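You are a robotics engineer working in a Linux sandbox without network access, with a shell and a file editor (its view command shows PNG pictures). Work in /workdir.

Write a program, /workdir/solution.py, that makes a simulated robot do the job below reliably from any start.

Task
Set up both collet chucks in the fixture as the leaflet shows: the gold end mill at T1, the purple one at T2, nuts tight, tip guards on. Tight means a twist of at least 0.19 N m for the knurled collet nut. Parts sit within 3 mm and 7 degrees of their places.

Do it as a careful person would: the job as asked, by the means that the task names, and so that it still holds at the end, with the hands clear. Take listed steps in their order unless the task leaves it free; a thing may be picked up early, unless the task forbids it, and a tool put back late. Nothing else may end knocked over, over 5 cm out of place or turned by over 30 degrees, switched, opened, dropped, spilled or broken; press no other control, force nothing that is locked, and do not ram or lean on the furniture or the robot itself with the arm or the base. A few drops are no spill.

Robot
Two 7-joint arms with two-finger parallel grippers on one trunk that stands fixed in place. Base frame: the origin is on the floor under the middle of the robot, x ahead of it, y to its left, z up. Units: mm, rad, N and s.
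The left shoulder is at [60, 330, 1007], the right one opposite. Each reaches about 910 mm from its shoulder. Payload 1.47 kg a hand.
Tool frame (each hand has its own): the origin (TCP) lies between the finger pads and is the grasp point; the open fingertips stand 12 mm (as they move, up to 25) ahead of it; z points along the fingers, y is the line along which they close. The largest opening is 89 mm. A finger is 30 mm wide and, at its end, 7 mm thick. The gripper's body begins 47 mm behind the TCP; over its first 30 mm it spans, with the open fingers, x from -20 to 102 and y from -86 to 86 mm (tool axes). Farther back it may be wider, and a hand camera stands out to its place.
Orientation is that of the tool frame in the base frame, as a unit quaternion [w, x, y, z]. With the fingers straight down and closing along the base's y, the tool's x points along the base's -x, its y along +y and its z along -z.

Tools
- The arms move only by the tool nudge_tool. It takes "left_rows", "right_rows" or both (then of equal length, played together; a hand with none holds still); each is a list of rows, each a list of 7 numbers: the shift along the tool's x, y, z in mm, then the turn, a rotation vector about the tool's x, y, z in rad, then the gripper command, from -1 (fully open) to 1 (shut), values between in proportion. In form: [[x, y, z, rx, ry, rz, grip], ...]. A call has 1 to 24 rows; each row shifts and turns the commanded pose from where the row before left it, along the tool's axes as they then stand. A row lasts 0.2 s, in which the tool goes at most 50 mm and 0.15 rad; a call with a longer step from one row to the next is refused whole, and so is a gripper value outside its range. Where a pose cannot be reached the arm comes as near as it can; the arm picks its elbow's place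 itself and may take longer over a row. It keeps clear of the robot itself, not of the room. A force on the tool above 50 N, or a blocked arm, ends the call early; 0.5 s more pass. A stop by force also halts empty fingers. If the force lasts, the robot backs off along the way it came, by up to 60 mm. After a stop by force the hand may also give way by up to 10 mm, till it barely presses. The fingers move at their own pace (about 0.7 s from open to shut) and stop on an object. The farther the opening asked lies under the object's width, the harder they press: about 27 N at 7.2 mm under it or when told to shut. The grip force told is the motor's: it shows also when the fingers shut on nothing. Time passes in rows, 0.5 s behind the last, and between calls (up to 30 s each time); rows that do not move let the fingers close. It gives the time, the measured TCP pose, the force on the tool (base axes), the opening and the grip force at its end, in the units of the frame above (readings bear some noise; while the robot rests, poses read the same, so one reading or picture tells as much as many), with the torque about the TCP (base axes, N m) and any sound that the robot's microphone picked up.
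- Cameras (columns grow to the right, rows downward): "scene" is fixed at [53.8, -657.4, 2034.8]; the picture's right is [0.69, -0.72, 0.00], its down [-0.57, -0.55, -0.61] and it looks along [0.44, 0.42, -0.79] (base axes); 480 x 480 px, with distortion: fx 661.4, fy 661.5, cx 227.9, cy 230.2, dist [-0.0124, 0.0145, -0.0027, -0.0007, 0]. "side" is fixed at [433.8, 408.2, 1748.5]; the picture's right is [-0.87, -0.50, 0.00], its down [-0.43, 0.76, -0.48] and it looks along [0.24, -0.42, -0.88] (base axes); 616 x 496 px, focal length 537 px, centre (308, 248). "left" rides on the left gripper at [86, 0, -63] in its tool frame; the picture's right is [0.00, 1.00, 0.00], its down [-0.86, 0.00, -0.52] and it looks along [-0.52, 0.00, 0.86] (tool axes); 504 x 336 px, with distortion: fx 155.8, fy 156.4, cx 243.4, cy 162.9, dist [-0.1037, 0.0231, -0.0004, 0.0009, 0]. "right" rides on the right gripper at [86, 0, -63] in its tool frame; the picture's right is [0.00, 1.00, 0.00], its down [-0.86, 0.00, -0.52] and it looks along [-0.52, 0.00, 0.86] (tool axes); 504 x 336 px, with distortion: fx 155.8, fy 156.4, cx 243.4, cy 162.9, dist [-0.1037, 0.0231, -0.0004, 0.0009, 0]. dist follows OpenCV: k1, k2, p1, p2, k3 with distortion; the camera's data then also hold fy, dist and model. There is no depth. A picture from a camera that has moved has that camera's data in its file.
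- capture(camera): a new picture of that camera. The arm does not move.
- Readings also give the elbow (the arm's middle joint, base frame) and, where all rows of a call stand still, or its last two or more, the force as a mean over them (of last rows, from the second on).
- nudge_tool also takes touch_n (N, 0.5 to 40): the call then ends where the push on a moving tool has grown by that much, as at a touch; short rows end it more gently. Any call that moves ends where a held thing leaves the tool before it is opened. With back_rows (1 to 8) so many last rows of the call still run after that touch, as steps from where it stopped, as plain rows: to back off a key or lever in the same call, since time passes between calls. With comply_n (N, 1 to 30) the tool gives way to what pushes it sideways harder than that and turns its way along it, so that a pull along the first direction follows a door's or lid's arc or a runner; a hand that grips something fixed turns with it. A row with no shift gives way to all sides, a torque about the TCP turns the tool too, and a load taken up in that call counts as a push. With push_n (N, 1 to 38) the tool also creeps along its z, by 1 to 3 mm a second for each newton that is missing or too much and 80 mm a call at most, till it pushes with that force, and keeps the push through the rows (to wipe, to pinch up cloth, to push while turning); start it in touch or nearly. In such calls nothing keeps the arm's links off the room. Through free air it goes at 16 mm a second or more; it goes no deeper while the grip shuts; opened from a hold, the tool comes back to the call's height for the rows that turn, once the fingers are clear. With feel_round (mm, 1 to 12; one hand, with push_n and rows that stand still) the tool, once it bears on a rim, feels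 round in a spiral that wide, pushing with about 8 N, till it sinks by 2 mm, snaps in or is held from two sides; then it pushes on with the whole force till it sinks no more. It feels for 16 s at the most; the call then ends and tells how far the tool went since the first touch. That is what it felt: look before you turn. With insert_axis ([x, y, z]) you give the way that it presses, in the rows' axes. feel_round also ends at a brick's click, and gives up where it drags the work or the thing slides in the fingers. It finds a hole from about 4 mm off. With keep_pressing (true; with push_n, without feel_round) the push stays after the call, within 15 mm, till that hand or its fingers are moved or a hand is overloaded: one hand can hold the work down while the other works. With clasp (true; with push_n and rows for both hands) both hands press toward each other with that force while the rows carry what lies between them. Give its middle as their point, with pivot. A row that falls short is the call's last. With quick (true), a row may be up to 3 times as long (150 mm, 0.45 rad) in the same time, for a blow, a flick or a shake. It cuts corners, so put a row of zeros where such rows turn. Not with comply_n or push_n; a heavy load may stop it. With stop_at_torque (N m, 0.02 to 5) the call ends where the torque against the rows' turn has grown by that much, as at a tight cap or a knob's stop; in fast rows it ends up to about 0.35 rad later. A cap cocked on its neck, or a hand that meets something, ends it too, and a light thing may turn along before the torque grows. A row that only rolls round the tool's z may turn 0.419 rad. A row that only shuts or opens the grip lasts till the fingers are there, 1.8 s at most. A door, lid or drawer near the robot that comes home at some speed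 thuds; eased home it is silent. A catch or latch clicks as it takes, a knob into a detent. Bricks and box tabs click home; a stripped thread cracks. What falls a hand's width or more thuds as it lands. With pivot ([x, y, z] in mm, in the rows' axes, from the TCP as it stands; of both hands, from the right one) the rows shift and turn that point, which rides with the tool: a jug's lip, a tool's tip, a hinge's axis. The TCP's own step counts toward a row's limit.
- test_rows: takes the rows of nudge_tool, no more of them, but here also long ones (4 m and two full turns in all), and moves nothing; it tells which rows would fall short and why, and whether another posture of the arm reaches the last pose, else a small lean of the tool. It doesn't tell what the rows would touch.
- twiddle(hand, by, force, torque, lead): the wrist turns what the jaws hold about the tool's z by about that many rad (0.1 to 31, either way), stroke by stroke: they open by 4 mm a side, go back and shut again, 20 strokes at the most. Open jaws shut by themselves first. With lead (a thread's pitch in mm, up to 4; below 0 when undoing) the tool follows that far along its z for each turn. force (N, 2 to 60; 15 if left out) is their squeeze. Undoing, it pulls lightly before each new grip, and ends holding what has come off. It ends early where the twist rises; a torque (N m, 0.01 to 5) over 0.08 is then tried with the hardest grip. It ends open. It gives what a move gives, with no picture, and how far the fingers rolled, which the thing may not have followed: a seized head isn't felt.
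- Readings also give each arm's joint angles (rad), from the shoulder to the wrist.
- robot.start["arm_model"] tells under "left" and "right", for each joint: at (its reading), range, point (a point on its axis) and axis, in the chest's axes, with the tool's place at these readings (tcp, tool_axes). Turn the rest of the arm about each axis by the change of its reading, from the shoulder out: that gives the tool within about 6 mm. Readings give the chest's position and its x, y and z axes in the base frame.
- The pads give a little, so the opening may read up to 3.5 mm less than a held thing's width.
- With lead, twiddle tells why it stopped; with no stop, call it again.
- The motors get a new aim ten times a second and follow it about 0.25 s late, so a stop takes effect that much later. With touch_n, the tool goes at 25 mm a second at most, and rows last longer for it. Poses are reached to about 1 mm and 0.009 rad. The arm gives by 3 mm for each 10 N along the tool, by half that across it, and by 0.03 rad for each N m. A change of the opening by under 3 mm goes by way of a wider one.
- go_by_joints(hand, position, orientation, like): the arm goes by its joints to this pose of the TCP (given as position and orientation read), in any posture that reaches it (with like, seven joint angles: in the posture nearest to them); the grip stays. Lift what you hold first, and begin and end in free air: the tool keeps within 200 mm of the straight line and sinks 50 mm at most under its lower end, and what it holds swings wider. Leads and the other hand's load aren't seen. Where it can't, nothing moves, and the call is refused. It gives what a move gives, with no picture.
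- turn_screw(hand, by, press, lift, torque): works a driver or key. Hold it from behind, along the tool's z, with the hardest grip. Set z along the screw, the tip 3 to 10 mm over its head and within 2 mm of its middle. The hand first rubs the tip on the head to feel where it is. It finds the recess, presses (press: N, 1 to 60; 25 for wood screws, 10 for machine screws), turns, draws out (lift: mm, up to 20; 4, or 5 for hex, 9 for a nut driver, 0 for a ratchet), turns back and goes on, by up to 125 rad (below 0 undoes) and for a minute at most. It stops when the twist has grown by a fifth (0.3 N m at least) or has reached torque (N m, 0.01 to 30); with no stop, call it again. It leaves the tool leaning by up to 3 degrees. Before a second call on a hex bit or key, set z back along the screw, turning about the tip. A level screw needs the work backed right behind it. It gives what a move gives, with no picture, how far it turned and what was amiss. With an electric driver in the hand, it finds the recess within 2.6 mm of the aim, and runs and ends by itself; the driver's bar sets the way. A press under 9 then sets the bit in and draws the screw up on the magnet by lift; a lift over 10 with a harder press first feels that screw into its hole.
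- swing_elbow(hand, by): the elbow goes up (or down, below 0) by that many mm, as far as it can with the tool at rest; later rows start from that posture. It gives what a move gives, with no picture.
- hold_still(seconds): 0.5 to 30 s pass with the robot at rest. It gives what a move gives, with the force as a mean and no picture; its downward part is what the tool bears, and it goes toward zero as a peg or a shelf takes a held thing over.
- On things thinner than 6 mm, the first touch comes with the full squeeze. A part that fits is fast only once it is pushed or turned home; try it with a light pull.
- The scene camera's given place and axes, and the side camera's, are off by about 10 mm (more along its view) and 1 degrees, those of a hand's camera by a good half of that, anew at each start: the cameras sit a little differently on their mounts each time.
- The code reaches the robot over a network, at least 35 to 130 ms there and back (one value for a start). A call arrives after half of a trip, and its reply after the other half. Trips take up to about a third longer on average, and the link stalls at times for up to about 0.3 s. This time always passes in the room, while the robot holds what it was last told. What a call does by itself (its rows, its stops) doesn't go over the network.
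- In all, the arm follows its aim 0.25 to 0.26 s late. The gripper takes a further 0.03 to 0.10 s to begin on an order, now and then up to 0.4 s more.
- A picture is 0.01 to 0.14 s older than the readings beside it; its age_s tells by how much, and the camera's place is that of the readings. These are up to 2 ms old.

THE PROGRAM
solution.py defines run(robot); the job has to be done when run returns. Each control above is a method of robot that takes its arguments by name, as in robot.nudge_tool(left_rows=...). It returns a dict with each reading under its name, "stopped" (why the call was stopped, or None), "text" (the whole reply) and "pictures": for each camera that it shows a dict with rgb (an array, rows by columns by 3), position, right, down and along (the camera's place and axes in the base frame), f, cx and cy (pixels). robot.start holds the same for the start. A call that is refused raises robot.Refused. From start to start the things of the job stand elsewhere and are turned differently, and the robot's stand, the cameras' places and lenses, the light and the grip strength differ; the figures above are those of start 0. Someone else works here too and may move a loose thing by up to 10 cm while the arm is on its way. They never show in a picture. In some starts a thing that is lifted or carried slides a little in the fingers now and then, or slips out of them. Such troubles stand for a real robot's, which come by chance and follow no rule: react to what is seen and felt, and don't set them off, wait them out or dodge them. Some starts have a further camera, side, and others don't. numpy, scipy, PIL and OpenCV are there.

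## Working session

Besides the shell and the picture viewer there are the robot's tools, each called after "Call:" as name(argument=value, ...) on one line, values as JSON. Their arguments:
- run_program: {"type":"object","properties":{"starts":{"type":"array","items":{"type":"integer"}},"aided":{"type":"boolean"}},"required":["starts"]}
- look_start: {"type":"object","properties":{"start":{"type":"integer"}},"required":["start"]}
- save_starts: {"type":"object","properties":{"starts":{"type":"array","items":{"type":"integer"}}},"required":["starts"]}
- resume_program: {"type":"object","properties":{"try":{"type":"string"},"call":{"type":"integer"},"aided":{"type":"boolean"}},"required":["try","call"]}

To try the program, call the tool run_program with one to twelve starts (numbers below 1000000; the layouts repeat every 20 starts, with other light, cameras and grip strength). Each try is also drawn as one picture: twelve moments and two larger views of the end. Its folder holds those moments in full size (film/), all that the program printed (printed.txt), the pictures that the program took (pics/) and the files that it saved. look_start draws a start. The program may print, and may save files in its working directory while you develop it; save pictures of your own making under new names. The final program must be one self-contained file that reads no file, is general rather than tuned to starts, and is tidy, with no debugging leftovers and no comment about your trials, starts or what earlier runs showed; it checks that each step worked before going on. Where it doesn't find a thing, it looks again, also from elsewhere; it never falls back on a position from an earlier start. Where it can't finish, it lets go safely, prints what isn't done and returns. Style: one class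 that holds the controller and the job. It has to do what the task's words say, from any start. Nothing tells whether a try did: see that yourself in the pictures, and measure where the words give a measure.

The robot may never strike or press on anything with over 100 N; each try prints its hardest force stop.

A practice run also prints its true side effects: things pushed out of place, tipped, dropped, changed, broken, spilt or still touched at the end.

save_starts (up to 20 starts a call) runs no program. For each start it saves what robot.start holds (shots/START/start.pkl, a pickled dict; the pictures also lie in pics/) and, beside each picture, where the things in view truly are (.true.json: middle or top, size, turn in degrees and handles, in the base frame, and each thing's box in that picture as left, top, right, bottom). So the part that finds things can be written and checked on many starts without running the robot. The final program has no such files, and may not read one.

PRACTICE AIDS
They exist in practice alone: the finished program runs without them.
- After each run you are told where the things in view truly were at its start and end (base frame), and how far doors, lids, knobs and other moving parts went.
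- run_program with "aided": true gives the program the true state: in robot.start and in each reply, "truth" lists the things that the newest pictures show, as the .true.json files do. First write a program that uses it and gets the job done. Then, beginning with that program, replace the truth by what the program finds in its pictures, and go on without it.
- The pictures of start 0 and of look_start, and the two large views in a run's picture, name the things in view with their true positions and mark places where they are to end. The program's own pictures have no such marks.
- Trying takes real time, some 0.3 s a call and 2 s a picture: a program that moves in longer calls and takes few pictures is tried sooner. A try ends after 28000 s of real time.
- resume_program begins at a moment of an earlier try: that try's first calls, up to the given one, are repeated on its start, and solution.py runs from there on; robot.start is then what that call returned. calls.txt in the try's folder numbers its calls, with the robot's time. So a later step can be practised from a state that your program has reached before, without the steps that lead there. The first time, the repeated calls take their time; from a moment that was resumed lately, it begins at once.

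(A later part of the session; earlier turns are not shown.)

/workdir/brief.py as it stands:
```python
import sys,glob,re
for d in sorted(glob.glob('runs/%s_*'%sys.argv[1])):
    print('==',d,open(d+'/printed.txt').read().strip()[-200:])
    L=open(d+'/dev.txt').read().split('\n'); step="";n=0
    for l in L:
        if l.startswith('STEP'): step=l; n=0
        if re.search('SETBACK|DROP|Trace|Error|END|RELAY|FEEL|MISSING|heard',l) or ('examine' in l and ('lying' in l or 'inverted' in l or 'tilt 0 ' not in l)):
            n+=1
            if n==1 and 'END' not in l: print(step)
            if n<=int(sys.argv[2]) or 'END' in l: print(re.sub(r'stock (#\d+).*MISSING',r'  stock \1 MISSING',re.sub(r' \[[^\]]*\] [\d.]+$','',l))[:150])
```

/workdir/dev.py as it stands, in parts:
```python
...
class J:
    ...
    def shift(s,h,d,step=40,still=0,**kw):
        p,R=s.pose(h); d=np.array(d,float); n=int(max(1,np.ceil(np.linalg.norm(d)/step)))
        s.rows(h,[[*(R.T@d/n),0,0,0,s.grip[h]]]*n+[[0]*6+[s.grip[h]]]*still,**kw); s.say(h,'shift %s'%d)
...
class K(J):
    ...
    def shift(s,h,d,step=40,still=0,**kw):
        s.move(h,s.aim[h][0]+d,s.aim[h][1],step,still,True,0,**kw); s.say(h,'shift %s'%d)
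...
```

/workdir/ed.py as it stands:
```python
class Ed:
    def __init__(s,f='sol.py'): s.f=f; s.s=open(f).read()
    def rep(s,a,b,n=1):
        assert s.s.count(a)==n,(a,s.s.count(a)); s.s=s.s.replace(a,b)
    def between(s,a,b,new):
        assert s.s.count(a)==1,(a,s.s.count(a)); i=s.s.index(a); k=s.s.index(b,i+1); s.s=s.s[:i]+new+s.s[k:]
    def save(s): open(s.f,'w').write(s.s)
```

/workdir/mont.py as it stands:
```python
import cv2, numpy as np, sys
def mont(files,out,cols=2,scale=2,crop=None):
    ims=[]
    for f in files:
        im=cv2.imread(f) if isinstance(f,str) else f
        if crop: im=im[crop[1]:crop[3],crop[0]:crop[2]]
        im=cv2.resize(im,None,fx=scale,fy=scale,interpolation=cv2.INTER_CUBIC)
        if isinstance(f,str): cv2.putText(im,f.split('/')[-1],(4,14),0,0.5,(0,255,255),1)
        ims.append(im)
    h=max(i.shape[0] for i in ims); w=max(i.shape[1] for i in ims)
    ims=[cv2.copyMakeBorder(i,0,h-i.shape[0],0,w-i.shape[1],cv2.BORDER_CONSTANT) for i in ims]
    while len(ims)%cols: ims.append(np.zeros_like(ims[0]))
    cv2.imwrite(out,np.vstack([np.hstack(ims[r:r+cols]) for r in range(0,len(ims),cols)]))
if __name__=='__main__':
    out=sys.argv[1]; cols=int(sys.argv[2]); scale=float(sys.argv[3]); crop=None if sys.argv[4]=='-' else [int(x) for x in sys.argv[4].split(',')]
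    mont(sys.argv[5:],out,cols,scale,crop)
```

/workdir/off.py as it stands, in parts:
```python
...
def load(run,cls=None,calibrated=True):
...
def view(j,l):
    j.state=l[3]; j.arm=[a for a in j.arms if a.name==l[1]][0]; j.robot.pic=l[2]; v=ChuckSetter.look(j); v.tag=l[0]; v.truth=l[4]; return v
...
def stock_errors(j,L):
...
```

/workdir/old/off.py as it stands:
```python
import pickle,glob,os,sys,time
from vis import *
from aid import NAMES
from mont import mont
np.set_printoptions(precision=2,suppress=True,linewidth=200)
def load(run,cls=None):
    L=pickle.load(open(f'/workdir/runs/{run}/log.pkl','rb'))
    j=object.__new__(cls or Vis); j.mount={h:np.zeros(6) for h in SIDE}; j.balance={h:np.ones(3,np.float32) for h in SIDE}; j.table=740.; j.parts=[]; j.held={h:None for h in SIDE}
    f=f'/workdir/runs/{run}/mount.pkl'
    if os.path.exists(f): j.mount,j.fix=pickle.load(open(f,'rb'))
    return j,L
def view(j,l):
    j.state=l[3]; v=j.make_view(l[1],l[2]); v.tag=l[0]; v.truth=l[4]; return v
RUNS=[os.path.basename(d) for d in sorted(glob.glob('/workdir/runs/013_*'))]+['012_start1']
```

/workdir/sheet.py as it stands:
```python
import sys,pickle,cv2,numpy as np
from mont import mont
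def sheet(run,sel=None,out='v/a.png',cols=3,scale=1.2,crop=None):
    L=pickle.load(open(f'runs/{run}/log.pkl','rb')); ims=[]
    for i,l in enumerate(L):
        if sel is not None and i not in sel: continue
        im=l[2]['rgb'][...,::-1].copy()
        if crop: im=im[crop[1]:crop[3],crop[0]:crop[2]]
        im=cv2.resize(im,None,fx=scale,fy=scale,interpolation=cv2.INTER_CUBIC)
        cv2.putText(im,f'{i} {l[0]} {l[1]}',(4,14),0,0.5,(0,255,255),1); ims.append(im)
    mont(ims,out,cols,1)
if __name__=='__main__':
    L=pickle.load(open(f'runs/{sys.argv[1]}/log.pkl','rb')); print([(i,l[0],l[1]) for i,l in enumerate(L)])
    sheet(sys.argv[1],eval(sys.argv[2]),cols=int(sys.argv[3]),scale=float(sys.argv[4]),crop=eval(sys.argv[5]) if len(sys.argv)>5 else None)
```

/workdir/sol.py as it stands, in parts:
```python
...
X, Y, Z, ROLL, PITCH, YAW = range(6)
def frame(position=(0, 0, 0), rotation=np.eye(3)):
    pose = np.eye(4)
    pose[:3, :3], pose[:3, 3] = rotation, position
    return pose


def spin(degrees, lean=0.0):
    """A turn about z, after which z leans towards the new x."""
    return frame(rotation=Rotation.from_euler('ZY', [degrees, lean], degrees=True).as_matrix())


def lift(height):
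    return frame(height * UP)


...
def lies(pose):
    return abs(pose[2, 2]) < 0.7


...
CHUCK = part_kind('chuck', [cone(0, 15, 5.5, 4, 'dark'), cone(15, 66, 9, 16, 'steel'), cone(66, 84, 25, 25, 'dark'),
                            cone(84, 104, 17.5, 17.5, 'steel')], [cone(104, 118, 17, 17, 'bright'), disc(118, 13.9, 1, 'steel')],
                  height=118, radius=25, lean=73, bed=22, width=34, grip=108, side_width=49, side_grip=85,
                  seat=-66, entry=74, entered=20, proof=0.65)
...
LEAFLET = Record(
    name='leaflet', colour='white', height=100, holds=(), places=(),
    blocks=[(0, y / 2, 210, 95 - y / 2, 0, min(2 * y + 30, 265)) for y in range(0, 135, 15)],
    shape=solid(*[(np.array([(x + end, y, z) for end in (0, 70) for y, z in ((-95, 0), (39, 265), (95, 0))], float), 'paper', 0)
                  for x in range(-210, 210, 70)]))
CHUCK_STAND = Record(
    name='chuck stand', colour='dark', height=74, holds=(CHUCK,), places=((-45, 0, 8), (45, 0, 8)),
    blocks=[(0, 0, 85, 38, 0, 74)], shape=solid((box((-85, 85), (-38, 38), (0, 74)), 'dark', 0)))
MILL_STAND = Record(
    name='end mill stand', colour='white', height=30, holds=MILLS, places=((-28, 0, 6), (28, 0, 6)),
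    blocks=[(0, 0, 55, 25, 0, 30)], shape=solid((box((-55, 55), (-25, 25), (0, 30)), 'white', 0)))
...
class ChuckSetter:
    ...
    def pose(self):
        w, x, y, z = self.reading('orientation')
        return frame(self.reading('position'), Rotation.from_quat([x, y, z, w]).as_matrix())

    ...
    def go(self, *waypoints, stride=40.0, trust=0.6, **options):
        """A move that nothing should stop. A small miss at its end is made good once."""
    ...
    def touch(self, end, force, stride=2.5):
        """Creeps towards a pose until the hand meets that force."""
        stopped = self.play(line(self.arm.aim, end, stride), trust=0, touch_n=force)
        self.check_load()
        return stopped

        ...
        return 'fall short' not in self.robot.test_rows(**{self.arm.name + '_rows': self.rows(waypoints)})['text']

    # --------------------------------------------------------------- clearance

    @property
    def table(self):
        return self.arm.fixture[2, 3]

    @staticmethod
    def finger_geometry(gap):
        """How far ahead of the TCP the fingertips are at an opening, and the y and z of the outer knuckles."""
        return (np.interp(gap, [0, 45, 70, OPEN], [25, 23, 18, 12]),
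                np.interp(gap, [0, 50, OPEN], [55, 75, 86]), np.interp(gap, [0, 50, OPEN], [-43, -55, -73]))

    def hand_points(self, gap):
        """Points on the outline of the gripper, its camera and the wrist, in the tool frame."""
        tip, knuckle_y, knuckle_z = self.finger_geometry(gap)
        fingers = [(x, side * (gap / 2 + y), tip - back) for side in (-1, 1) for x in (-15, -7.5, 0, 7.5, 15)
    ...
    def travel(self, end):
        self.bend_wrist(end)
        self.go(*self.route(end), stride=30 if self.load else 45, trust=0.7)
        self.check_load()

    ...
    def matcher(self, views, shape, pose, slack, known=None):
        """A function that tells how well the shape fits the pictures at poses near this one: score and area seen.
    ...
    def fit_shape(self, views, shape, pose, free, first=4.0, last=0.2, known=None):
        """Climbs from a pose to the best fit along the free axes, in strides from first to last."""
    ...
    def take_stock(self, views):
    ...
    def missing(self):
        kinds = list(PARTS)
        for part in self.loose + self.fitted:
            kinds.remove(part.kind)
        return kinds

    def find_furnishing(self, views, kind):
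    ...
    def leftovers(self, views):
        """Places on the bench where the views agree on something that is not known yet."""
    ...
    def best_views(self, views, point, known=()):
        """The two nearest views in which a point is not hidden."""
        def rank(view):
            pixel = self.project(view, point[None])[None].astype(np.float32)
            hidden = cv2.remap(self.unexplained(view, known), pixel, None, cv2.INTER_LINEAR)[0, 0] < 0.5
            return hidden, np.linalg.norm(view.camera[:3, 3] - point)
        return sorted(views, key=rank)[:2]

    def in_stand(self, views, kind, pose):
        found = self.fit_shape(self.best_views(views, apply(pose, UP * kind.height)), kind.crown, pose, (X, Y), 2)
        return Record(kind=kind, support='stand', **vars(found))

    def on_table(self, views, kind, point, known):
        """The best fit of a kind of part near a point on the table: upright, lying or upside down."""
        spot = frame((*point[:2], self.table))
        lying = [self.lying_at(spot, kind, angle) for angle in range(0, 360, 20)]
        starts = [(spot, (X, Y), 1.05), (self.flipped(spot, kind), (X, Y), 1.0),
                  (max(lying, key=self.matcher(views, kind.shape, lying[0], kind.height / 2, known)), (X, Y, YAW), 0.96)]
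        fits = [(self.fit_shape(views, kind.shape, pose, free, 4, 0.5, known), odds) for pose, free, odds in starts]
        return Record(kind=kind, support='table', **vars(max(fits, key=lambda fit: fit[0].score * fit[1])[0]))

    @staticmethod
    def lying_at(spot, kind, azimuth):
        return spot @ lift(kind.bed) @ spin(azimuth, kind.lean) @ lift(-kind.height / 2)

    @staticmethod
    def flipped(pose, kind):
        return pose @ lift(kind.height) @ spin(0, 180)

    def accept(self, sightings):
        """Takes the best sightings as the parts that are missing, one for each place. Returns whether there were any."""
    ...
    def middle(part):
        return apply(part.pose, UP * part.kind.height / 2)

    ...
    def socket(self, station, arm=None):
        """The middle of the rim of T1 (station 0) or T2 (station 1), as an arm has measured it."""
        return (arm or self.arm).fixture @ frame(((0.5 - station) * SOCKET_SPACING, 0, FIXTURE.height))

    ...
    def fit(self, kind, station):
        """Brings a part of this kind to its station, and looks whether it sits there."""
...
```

```bash
cd /workdir && sed -n '8,42p' runs/025_start8/dev.txt | cut -c1-200; python sheet.py 025_start8 "[21,22,23,24,25,26,27,30,31,32,38,39]" 4 0.95 >/dev/null
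```

```text
STEP fit c 1 t 73.1 call 52
  plan [723.2 146.7 806.6] left cost 4.4 az 5->-34 tilt 32->32 roll 0  call 55
  refine #16 q0.50 a1040 err [ 0.2 -0.3 -0.4] tilt 0 yaw 31
  refine #17 q0.53 a1145 err [-0.  -0.6 -0.4] tilt 0 yaw 31
  refine #18 q0.54 a2575 err [-0.  -0.8 -0.4] tilt 0 yaw 31
  DROP chuck foot [698.2  98.7 843. ] call 64
    ['heard: thud']
  SETBACK practice drop t 93.4 call 65 [ 0.2  0.4  0.2  1.8 -0.5  0.5  0.6] 0.1
  release foot [698.   99.  842.6] gap 0.1
  inspect #21 c q 0.24 off None seat err [  24.7 -349.1    9.6] tilt 0 yaw -11
  SETBACK the chuck is not on its station t 100.4 call 72 [ 0.4  0.6  0.4  1.6 -0.5  0.4  0.3] 88.8
stock #25 leafl 2/-0 chuck 4/-1 end m 2/-1 c 1.5 q0.67 c 74.0 q0.29 pem 1.9 q0.53 gem 1.4 q0.61 n 38.7 q0.69 yc!inverted 430.0 q0.54 btg 0.6 q0.66 ytg 1.6 q0.75 bc 1.0 q0.29 n 2.0 q0.65
  plan [706.4 160.5 806.6] left cost 5.3 az -65->-34 tilt 32->32 roll -0  call 87
  refine #25 q0.44 a1062 err [ 14.9 -91.5  -0.4] tilt 0 yaw -11
  SETBACK the chuck is no longer where it was t 124.4 call 89 [ 0.2  0.5 -0.   1.6  0.7  0.8 -1.4] 88.8
stock #30 leafl 5/-0 chuck 4/-1 end m 2/-0 c 1.6 q0.67 pem 2.2 q0.54 gem 1.8 q0.62 c!lying 6.1 q0.44 btg 1.4 q0.66 ytg 1.7 q0.77 yc 1.7 q0.32 bc 1.4 q0.25 MISSING ['nut', 'nut']
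  plan [697.2 232.6 806.6] left cost 4.2 az -9->-34 tilt 32->32 roll 0  call 104
  refine #30 q0.52 a1038 err [ 0.2 -1.4 -0.4] tilt 0 yaw -11
  refine #31 q0.52 a1141 err [-0.5 -1.1 -0.4] tilt 0 yaw -11
  refine #32 q0.54 a2545 err [-0.  -1.1 -0.4] tilt 0 yaw -11
  SETBACK stopped in row 8 (left hand): the held thing left the tool; the commanded pose is now the measured one t 158.0 call 113 [ 0.2  0.3  0.1  2.  -0.1  0.3  0.1] 0.1
  release foot [674.3 152.6 836.2] gap 0.1
  inspect #35 c q 0.23 off None seat err [  23.7 -348.1    9.6] tilt 0 yaw -14
  SETBACK the chuck is not on its station t 165.3 call 120 [ 0.6  0.6  0.2  1.6 -0.2  0.4  0.2] 88.8
stock #39 leafl 2/-0 chuck 5/-2 end m 2/0 c 0.8 q0.68 c 75.7 q0.18 pem 2.4 q0.50 gem 1.5 q0.61 n 5.2 q0.74 btg 1.7 q0.71 ytg 2.0 q0.76 bc 1.5 q0.29 yc 1.8 q0.34 n 41.3 q0.66
  plan [699.3 157.3 806.6] left cost 5.7 az -75->-34 tilt 32->32 roll 0  call 135
  refine #39 q0.45 a1023 err [  8.8 -92.2  -0.4] tilt 0 yaw -14
  SETBACK the chuck is no longer where it was t 188.8 call 137 [ 0.2  0.6 -0.1  1.5  0.7  1.  -1.6] 88.8
stock #44 leafl 3/-0 chuck 4/-1 end m 2/0 c 1.0 q0.69 c 74.8 q0.28 pem 2.0 q0.51 gem 1.5 q0.59 n 38.6 q0.70 yc!inverted 428.9 q0.54 btg 1.1 q0.65 ytg 2.0 q0.74 bc 1.8 q0.29 n 2.4 q0.67
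  plan [706.9 158.6 806.6] left cost 5.2 az -65->-34 tilt 32->32 roll -0  call 152
  refine #44 q0.45 a994 err [ 13.9 -94.4  -0.4] tilt 0 yaw -14
  SETBACK the chuck is no longer where it was t 213.9 call 154 [ 0.2  0.5 -0.   1.6  0.7  0.8 -1.4] 88.8
stock #49 leafl 2/-0 chuck 4/-1 end m 1/1 c 1.2 q0.69 gem 1.4 q0.58 pem 3.0 q0.60 c!lying 12.0 q0.50 btg 1.2 q0.61 ytg 1.8 q0.77 yc 1.6 q0.31 bc 0.9 q0.23 n 3.5 q0.74 MISSING ['nut']
  plan [698.3 232.2 806.6] left cost 4.2 az -9->-34 tilt 32->32 roll 0  call 169
  refine #49 q0.54 a1052 err [-0.5 -0.6 -0.4] tilt 0 yaw -14
```

View /workdir/v/a.png

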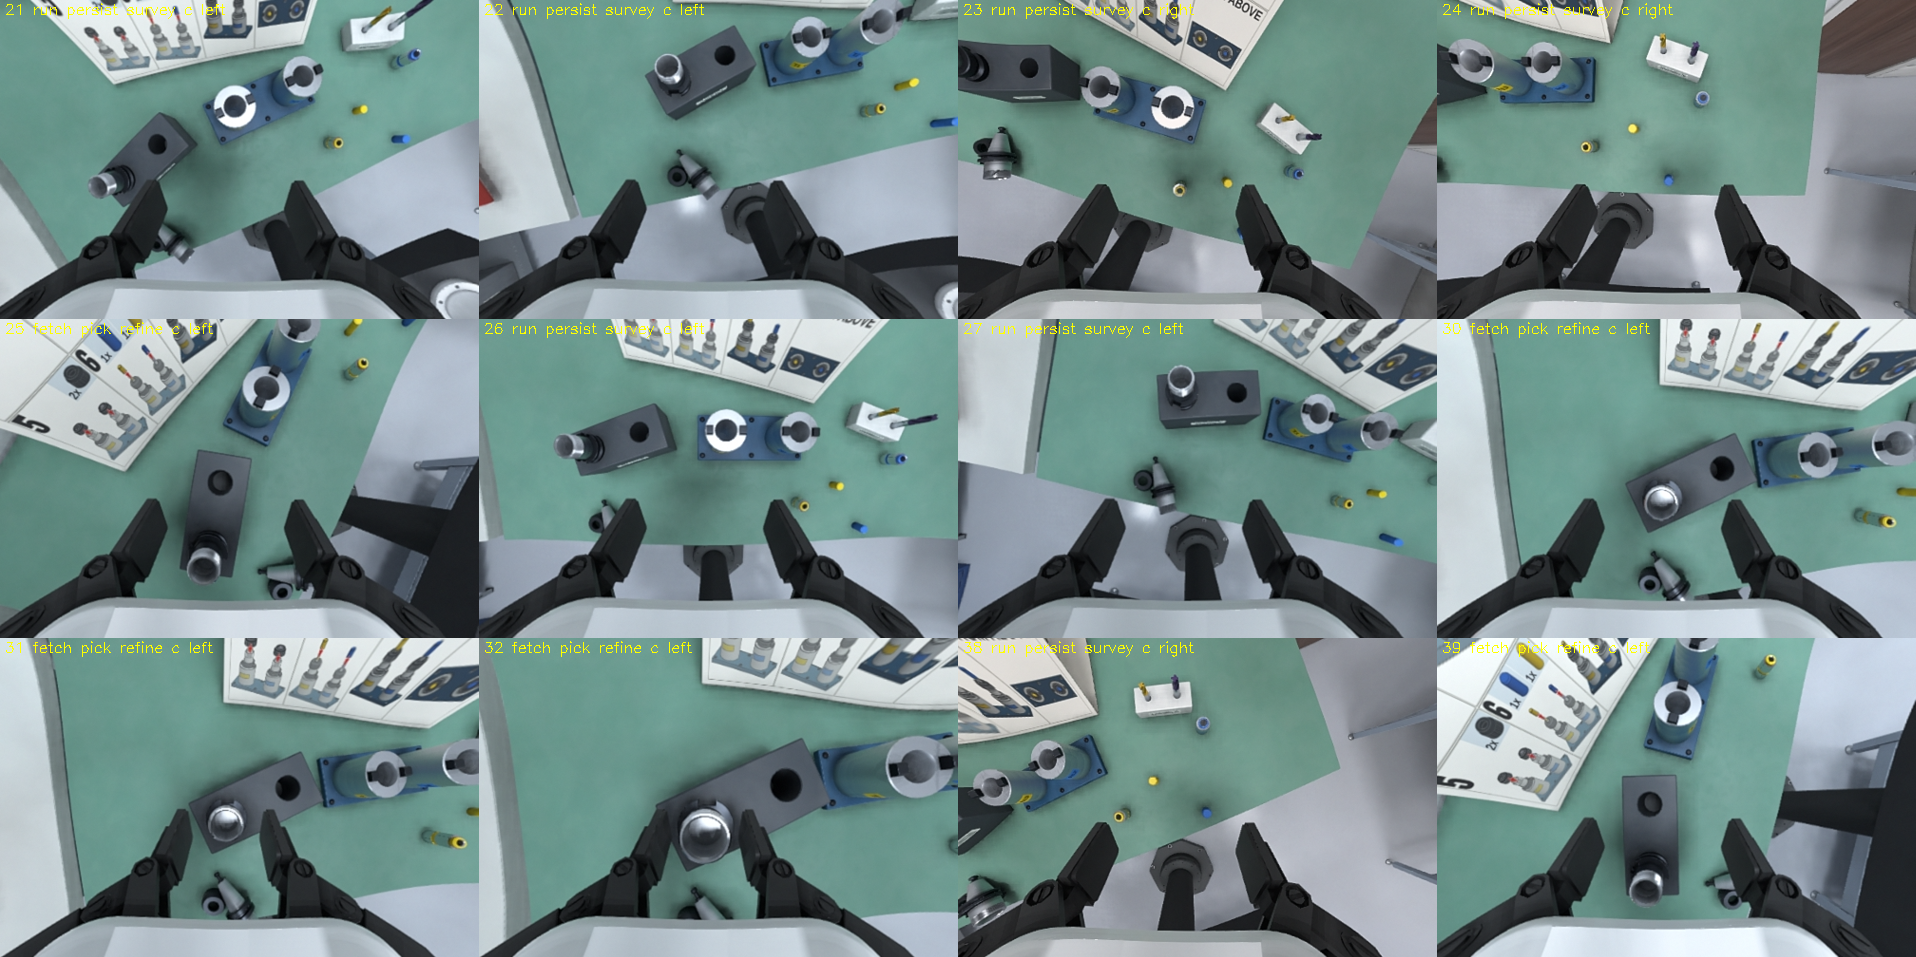

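```bash
cd /workdir && grep -v "^stock" runs/025_start8/dev.txt | sed -n '44,62p;84,122p' | cut -c1-170; python sheet.py 025_start8 "[57,58,59,60,61,117,118,119]" 4 0.95 >/dev/null
```

```text
    miss [ 5.1 -0.5 -8.6 -0.5  0.8 -0. ] rows 4 call 200 [ 39.  36. -23.  98.  18.  21.  -2.] []
  touch over end [ 0.3  0.6 10. ] None F [-2.6  0.1  5.6] gap 34.3 call 200
    miss [ 5.1 -0.5 -8.6 -0.5  1.1 -0. ] rows 1 call 201 [ 40.  36. -23.  98.  18.  21.  -1.] []
  inspect #56 c q 1.0 off [ 0.   0.  -1.5] seat err [ 0.1  1.2 -0.4] tilt 0 yaw -90
STEP fit c 0 t 300.8 call 207
  examine #59 lying q0.57  err [-0.9 -0.6 -0.4] tilt 73 yaw -80 hd -150
  plan [539.1 243.4 761.6] left cost 13.7 az 202->-26 tilt -13->58 roll 24  call 216
  refine #59 q0.60 a2925 err [-0.1  1.7 -0.4] tilt 73 yaw -80 hd -149
  refine #60 q0.58 a2871 err [-0.1  1.6 -0.4] tilt 73 yaw -80 hd -149
  refine #61 q0.54 a5314 err [ 0.1  0.6 -0.4] tilt 73 yaw -80 hd -151
  DROP chuck foot [571.5  80.1 841.9] call 226
  SETBACK practice drop t 332.8 call 227 [ 0.5  0.2 -0.   2.1  0.   0.3 -0. ] 0.1
  release foot [571.2  80.2 841.5] gap 0.1
  inspect #64 c q 0.26 off None seat err [ -0.4 119.9  -0.4] tilt 0 yaw -90
  SETBACK the chuck is not on its station t 340.0 call 234 [ 0.6  0.4  0.   1.9 -0.1  0.3  0.1] 88.9
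  plan [708.  161.  806.6] left cost 0.0 az -15->-26 tilt 24->24 roll 0  call 249
  refine #68 q0.35 a1028 err [117.    7.7  45.6] tilt 74 yaw -136
  SETBACK the chuck is no longer where it was t 362.6 call 251 [ 0.2  0.4  0.1  1.7 -0.1  0.5  0.1] 88.9
  plan [707.  163.1 806.6] left cost 0.0 az -14->-26 tilt 24->24 roll 0  call 266
  release foot [ 723.1 -114.   858.9] gap 25.6
  inspect #105 bc q 0.64 0.64 0.23 0.22 off [-0.2  0.8 -0.5] seat err [ 0.1  0.2 -0.4] tilt 0 yaw 141
STEP fit pem 1 t 527.9 call 372
  plan [ 751.6 -361.1  782.1] right cost 0.0 az -3->18 tilt 24->24 roll 0  call 373
  refine #105 q0.66 a165 err [-0.1  1.6  0.1] tilt 0 yaw 112
  refine #106 q0.55 a211 err [0.1 1.4 0.1] tilt 0 yaw 112
  refine #107 q0.53 a429 err [0.1 1.1 0.1] tilt 0 yaw 112
  DROP purple end mill foot [ 621.1 -174.9  793.3] call 382
  SETBACK practice drop t 541.5 call 383 [ 0.2  0.3  0.   2.2 -0.   0.3  0. ] 0.0
  release foot [ 621.  -175.2  793.1] gap 0.0
  inspect #110 pem q 0.00 0.00 0.00 0.00 off None seat err [128.1  87.2 140.1] tilt 90 yaw 97
  SETBACK the purple end mill is not on its station t 548.6 call 390 [ 0.4  0.3  0.1  1.9 -0.1  0.5  0.1] 88.7
  examine #117 lying q0.54  err [-0.9  0.6 -0.4] tilt 90 yaw 97 hd -172
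  plan [ 594.1 -200.4  745.6] right cost 21.7 az 8->8 tilt -15->-15 roll 0 RELAY call 411
  refine #117 q0.41 a696 err [-0.9  0.6 -0.4] tilt 90 yaw 97 hd -172
  refine #118 q0.41 a724 err [-0.2  1.1 -0.4] tilt 90 yaw 97 hd -172
  refine #119 q0.40 a968 err [ 6.4  1.  -0.4] tilt 90 yaw 97 hd -173
  SETBACK the purple end mill is moving t 582.1 call 418 [ 0.2  0.8  0.   1.4 -0.   1.2  0.1] 25.3
  examine #127 lying q0.53  err [-0.6  0.7 -0.4] tilt 90 yaw 97 hd -173
  plan [ 594.4 -200.3  745.6] right cost 14.5 az 7->7 tilt -15->-15 roll 0 RELAY call 439
  refine #127 q0.51 a1267 err [ 0.6  0.6 -0.4] tilt 90 yaw 97 hd -173
  refine #128 q0.49 a1547 err [ 0.1  0.6 -0.4] tilt 90 yaw 97 hd -174
  refine #129 q0.51 a2159 err [ 3.6 -0.4 -0.4] tilt 90 yaw 97 hd -173
  SETBACK the purple end mill is moving t 618.0 call 446 [ 0.2  0.6  0.1  1.7 -0.   1.1  0.1] 24.7
  examine #137 lying q0.52  err [-0.7  0.6 -0.4] tilt 90 yaw 97 hd -173
  plan [ 594.3 -200.4  745.6] right cost 14.5 az 7->7 tilt -15->-15 roll 0 RELAY call 467
  refine #137 q0.51 a1280 err [ 0.8  0.5 -0.4] tilt 90 yaw 97 hd -174
  refine #138 q0.49 a1554 err [ 0.5  0.3 -0.4] tilt 90 yaw 97 hd -173
  refine #139 q0.49 a2050 err [ 2.1 -0.3 -0.4] tilt 90 yaw 97 hd -174
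  touch over end [ 0.4 -0.8  6. ] stopped in row 8 (right hand): F [0.1 0.9 0.3] gap 24.6 call 475
  rest [ 579.9 -194.7  766.9] az 87 tilt -15 call 478
  touch over end [-0.4  0.1  5.6] stopped in row 12 (right hand) F [-0.3  0.7  0. ] gap 11.6 call 480
  release foot [ 582.9 -137.2  747.3] gap 11.6
  examine #142 lying q0.49  err [-0.3  0.  -0.4] tilt 90 yaw 176 hd -94
  plan [ 580.7 -175.   745.6] right cost 7.2 az 266->18 tilt -15->75 roll -0  call 488
  refine #142 q0.52 a675 err [ 0.8  1.5 -0.4] tilt 90 yaw 176 hd -94
  refine #143 q0.49 a777 err [ 0.9  1.  -0.4] tilt 90 yaw 176 hd -96
  refine #144 q0.39 a832 err [ 1.2  2.3 -0.4] tilt 90 yaw 176 hd -96
  touch over end [0.9 0.2 6. ] stopped in row 8 (right hand): F [ 0.7 -0.3  0.2] gap 25.3 call 496
```

View /workdir/v/a.png

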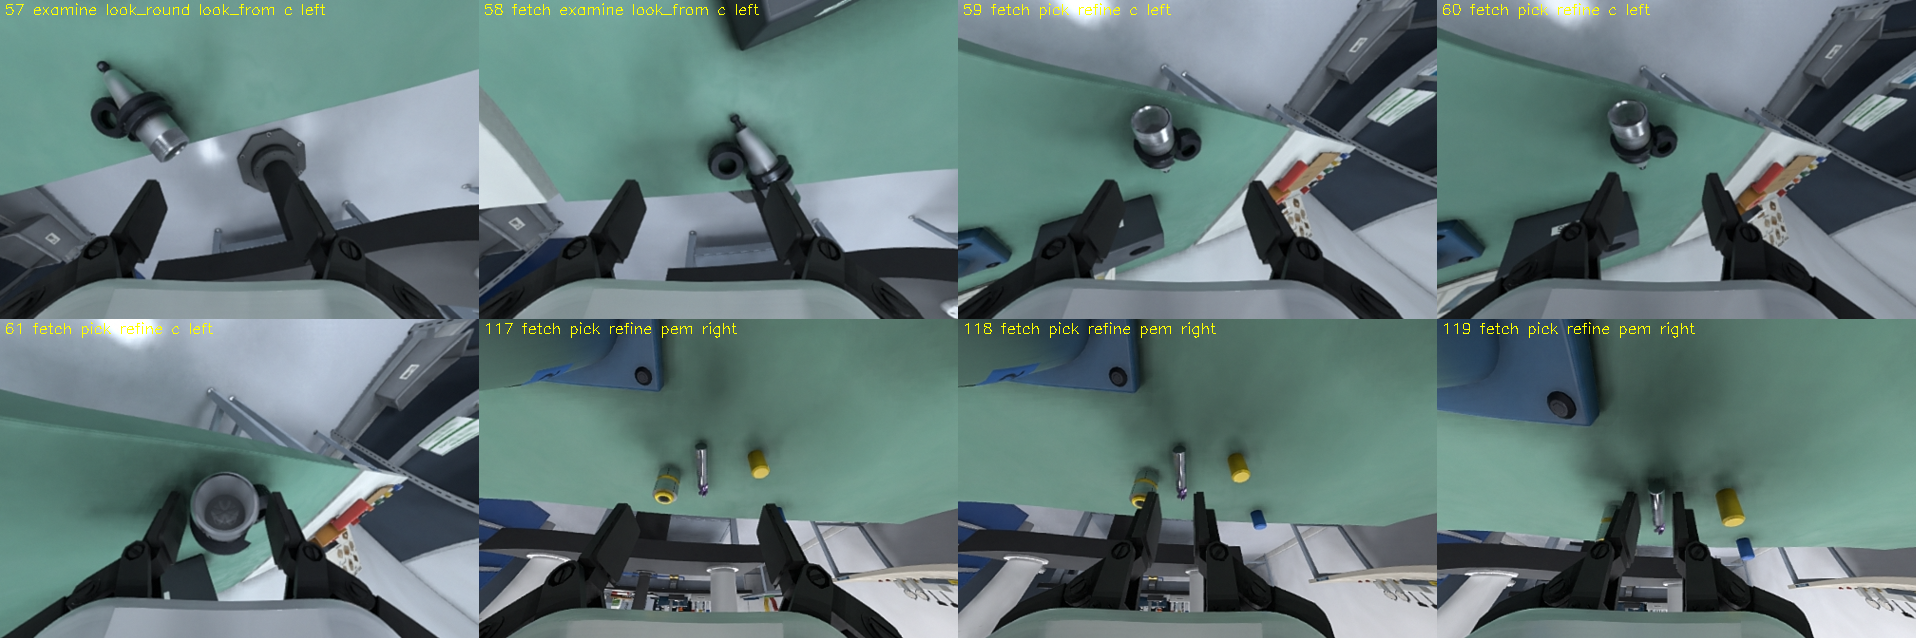

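```bash
cd /workdir
cat > e1.py <<'E'
from ed import Ed
e=Ed()
e.rep("""        self.travel(lift(20) @ pose)
        self.go(lift(8) @ pose, stride=6)
        if not self.touch(lift(-9) @ pose, 3, stride=1):""","""        self.travel(lift(35) @ pose)
        self.go(lift(20) @ pose, stride=6)
        if not self.touch(lift(-28) @ pose, 3, stride=1):""")
e.between("    def take_stock(self","    def known(self",'''    def take_stock(self, views):
        """Finds the furnishings and the parts in them, then explains what is left over, trying first the places known so far."""
        earlier = [part for part in self.loose if part.support == 'table']
        del self.furniture[1:]
        self.loose = [part for part in self.loose if part.support == 'station']
        for kind in (LEAFLET, CHUCK_STAND, MILL_STAND):
            self.find_furnishing(views, kind)
        sightings = [self.in_stand(views, kind, stand.pose @ frame(place))
                     for stand in self.furniture[1:] for place in stand.kind.places for kind in stand.kind.holds]
        self.accept([sighting for sighting in sightings if sighting.kind is not CHUCK or sighting.quality > 0.45])
        while self.missing():
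            known, kinds = self.known(), {kind.name: kind for kind in self.missing()}.values()
            guesses = [(kind, point, 1.0) for point in self.leftovers(views) for kind in kinds]
            guesses += [(part.kind, self.middle(part), 1.6) for part in earlier if part.kind in kinds]
            sightings = [self.on_table(self.best_views(views, point, known), kind, point, known) for kind, point, _ in guesses]
            for sighting, (_, _, odds) in zip(sightings, guesses):
                sighting.score *= odds
            if not self.accept(sightings):
                break

''')
e.rep('''        part.pose = found.pose
        return shift
''','''        if lies(part.pose):
            axis = found.pose[:3, 2] * (1, 1, 0)
            found.pose = frame(axis * (axis @ (self.middle(part) - self.middle(found)))) @ found.pose
        shift, part.pose = found.pose @ np.linalg.inv(part.pose), found.pose
        return shift
''')
e.rep("        found.kind, shift = part.kind, found.pose @ np.linalg.inv(part.pose)\n","        found.kind = part.kind\n")
e.rep('''"""Measures a loose part anew from where the hand is. Returns the shift in its place."""''','''"""Measures a loose part anew from where the hand is, one that lies only across its length. Returns the shift."""''')
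e.rep("if self.load.support != 'station':","if self.load.support != 'station' and self.load.kind is not CHUCK:")
e.rep('''"""Brings the held part low over the open bench to the front of its station, so that it would not fall far."""''','''"""Brings a small part low over the open bench to the front of its station, so that it would not fall far."""''')
e.rep("for turn in (0, 25, -25, 0, 40, -40, 0):","for turn in (0, 25, -25, 0, 40, -40, 0, 15, -15, 0):")
e.save()
E
python e1.py; cat > t1.py <<'E'
from off import *
j,L=load('025_start8'); 
for a in (12,21,26,35,40,45,64,69):
    t=time.time(); j.loose=[p for p in j.loose if a==21 and 0 or p.kind is not CHUCK]
    if a==64: j.fitted=[Record(kind=CHUCK,pose=j.socket(1)@lift(-66))]
    V=[view(j,l) for l in L[a:a+4]]; j.take_stock(V); print(a,L[a][0][-12:],stock_errors(j,L[a:a+4]),'%.0fs'%(time.time()-t))
E
OMP_NUM_THREADS=1 python t1.py
```

```text
12 run survey  leafl 3/-0 chuck 4/-1 end m 2/-1 c 1.0 q0.67 c 1.3 q0.68 pem 2.1 q0.53 gem 1.3 q0.60 n 1.2 q0.71 n 1.4 q0.48 btg 0.5 q0.62 bc 1.6 q0.31 yc 1.5 q0.34 ytg 1.9 q0.76 4s
21 ist survey c leafl 2/-0 chuck 4/-1 end m 2/-1 c 1.5 q0.67 pem 1.9 q0.53 gem 1.4 q0.61 n 4.9 q0.75 n 38.7 q0.69 c!inverted 41.1 q0.49 btg 0.9 q0.66 ytg 1.8 q0.75 bc 1.0 q0.29 yc 1.5 q0.32 5s
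26 ist survey c leafl 5/-0 chuck 4/-1 end m 2/-0 c 1.6 q0.67 pem 2.2 q0.54 gem 1.8 q0.62 n 2.5 q0.62 n!lying 42.6 q0.82 btg 1.6 q0.65 ytg 1.8 q0.77 yc 1.5 q0.32 bc 1.0 q0.24 c!inverted 923.1 q0.73 4s
35 ist survey c leafl 2/-0 chuck 5/-2 end m 2/0 c 0.8 q0.68 pem 2.4 q0.50 gem 1.5 q0.61 n 4.9 q0.73 c!lying 1.7 q0.56 btg 1.9 q0.72 ytg 1.9 q0.76 yc 2.0 q0.34 bc 1.2 q0.28 n!inverted 41.7 q0.41 4s
40 ist survey c leafl 3/-0 chuck 4/-1 end m 2/0 c 1.0 q0.69 pem 2.0 q0.51 gem 1.5 q0.59 c!lying 13.3 q0.59 btg 1.2 q0.65 ytg 1.9 q0.74 bc 1.2 q0.29 yc 1.5 q0.31 n 2.5 q0.77 n 45.8 q0.63 5s
45 ist survey c leafl 2/-0 chuck 4/-1 end m 1/1 c 1.2 q0.69 gem 1.4 q0.58 pem 3.0 q0.60 n 5.9 q0.73 n 37.3 q0.68 c 42.6 q0.38 ytg 1.8 q0.77 btg 1.2 q0.62 yc 1.5 q0.31 bc 1.0 q0.23 4s
64 ist survey c leafl 2/-0 chuck 3/-1 end m 2/0 pem 2.1 q0.53 gem 1.4 q0.60 c!lying 25.2 q0.43 n 1.3 q0.72 btg 0.3 q0.64 yc 1.5 q0.34 ytg 1.8 q0.75 bc 1.4 q0.30 n!lying 20.2 q0.13 5s
69 ist survey c leafl 2/0 chuck 4/-1 end m 2/0 pem 2.2 q0.56 gem 1.4 q0.58 n 1.3 q0.66 c!lying 24.1 q0.43 btg 1.6 q0.63 yc 1.5 q0.33 ytg 1.9 q0.73 bc 1.2 q0.23 MISSING ['nut'] 5s
```

```bash
cd /workdir && cat > e1.py <<'E'
from ed import Ed
e=Ed()
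e.between("    def on_table(self","    @staticmethod\n    def lying_at",'''    def on_table(self, views, kind, point, known):
        """The best fit of a kind of part near a point on the table: lying or, if it is squat, upright or upside down."""
        spot = frame((*point[:2], self.table))
        lying = [self.lying_at(spot @ spin(angle) @ frame((along * kind.height, 0, 0)), kind, 0)
                 for angle in range(0, 360, 20) for along in (-0.15, 0, 0.15)]
        lying.sort(key=self.matcher(views, kind.shape, lying[0], 0.7 * kind.height, known), reverse=True)
        opposite = next(pose for pose in lying if pose[:3, 2] @ lying[0][:3, 2] < 0)
        starts = [(pose, (X, Y, YAW), 0.96) for pose in (lying[0], opposite)]
        if kind.height < 4 * kind.radius:
            starts += [(spot, (X, Y), 1.05), (self.flipped(spot, kind), (X, Y), 1.0)]
        fits = [(self.fit_shape(views, kind.shape, pose, free, max(4, kind.height / 15), 0.5, known), odds) for pose, free, odds in starts]
        return Record(kind=kind, support='table', **vars(max(fits, key=lambda fit: fit[0].score * fit[1])[0]))

''')
e.rep("guesses = [(kind, point, 1.0) for","guesses = [(kind, point, 3.0 if kind is CHUCK else 1.0) for")
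e.rep("if part.kind in kinds]","if part.kind in kinds]")
e.save()
E
python e1.py; OMP_NUM_THREADS=1 python t1.py
```

```text
12 run survey  leafl 3/-0 chuck 4/-1 end m 2/-1 c 1.0 q0.67 c 1.3 q0.68 pem 2.1 q0.53 gem 1.3 q0.60 n 1.2 q0.71 n 1.4 q0.48 btg 0.5 q0.62 bc 1.6 q0.31 yc 1.5 q0.34 ytg 1.9 q0.76 5s
21 ist survey c leafl 2/-0 chuck 4/-1 end m 2/-1 c 1.5 q0.67 pem 1.9 q0.53 gem 1.4 q0.61 c!lying 20.0 q0.56 btg 0.9 q0.66 ytg 1.8 q0.75 bc 1.0 q0.29 yc 1.5 q0.32 n 2.0 q0.76 n 48.9 q0.56 6s
26 ist survey c leafl 5/-0 chuck 4/-1 end m 2/-0 c 1.6 q0.67 pem 2.2 q0.54 gem 1.8 q0.62 c!lying 21.2 q0.44 btg 1.6 q0.65 ytg 1.8 q0.77 yc 1.5 q0.32 bc 1.0 q0.24 n 2.7 q0.76 n 51.8 q0.55 5s
35 ist survey c leafl 2/-0 chuck 5/-2 end m 2/0 c 0.8 q0.68 pem 2.4 q0.50 gem 1.5 q0.61 c!lying 2.0 q0.57 btg 1.9 q0.72 ytg 1.9 q0.76 yc 2.0 q0.34 bc 1.2 q0.28 n 3.0 q0.77 n!inverted 41.4 q0.40 5s
40 ist survey c leafl 3/-0 chuck 4/-1 end m 2/0 c 1.0 q0.69 pem 2.0 q0.51 gem 1.5 q0.59 c!lying 2.9 q0.58 btg 1.2 q0.65 ytg 1.9 q0.74 bc 1.2 q0.29 yc 1.5 q0.31 n 2.0 q0.77 n!lying 41.2 q0.46 5s
45 ist survey c leafl 2/-0 chuck 4/-1 end m 1/1 c 1.2 q0.69 gem 1.4 q0.58 pem 3.0 q0.60 c!lying 19.3 q0.55 ytg 1.8 q0.77 btg 1.2 q0.62 yc 1.5 q0.31 bc 1.0 q0.23 n 4.0 q0.75 MISSING ['nut'] 5s
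64 ist survey c leafl 2/-0 chuck 3/-1 end m 2/0 pem 2.1 q0.53 gem 1.4 q0.60 c!lying 24.2 q0.43 n 1.3 q0.72 btg 0.3 q0.64 yc 1.5 q0.34 ytg 1.8 q0.75 bc 1.4 q0.30 MISSING ['nut'] 5s
69 ist survey c leafl 2/0 chuck 4/-1 end m 2/0 pem 2.2 q0.56 gem 1.4 q0.58 c!lying 1.9 q0.43 n 1.3 q0.66 btg 1.6 q0.63 yc 1.5 q0.33 ytg 1.9 q0.73 bc 1.2 q0.23 MISSING ['nut'] 6s
```

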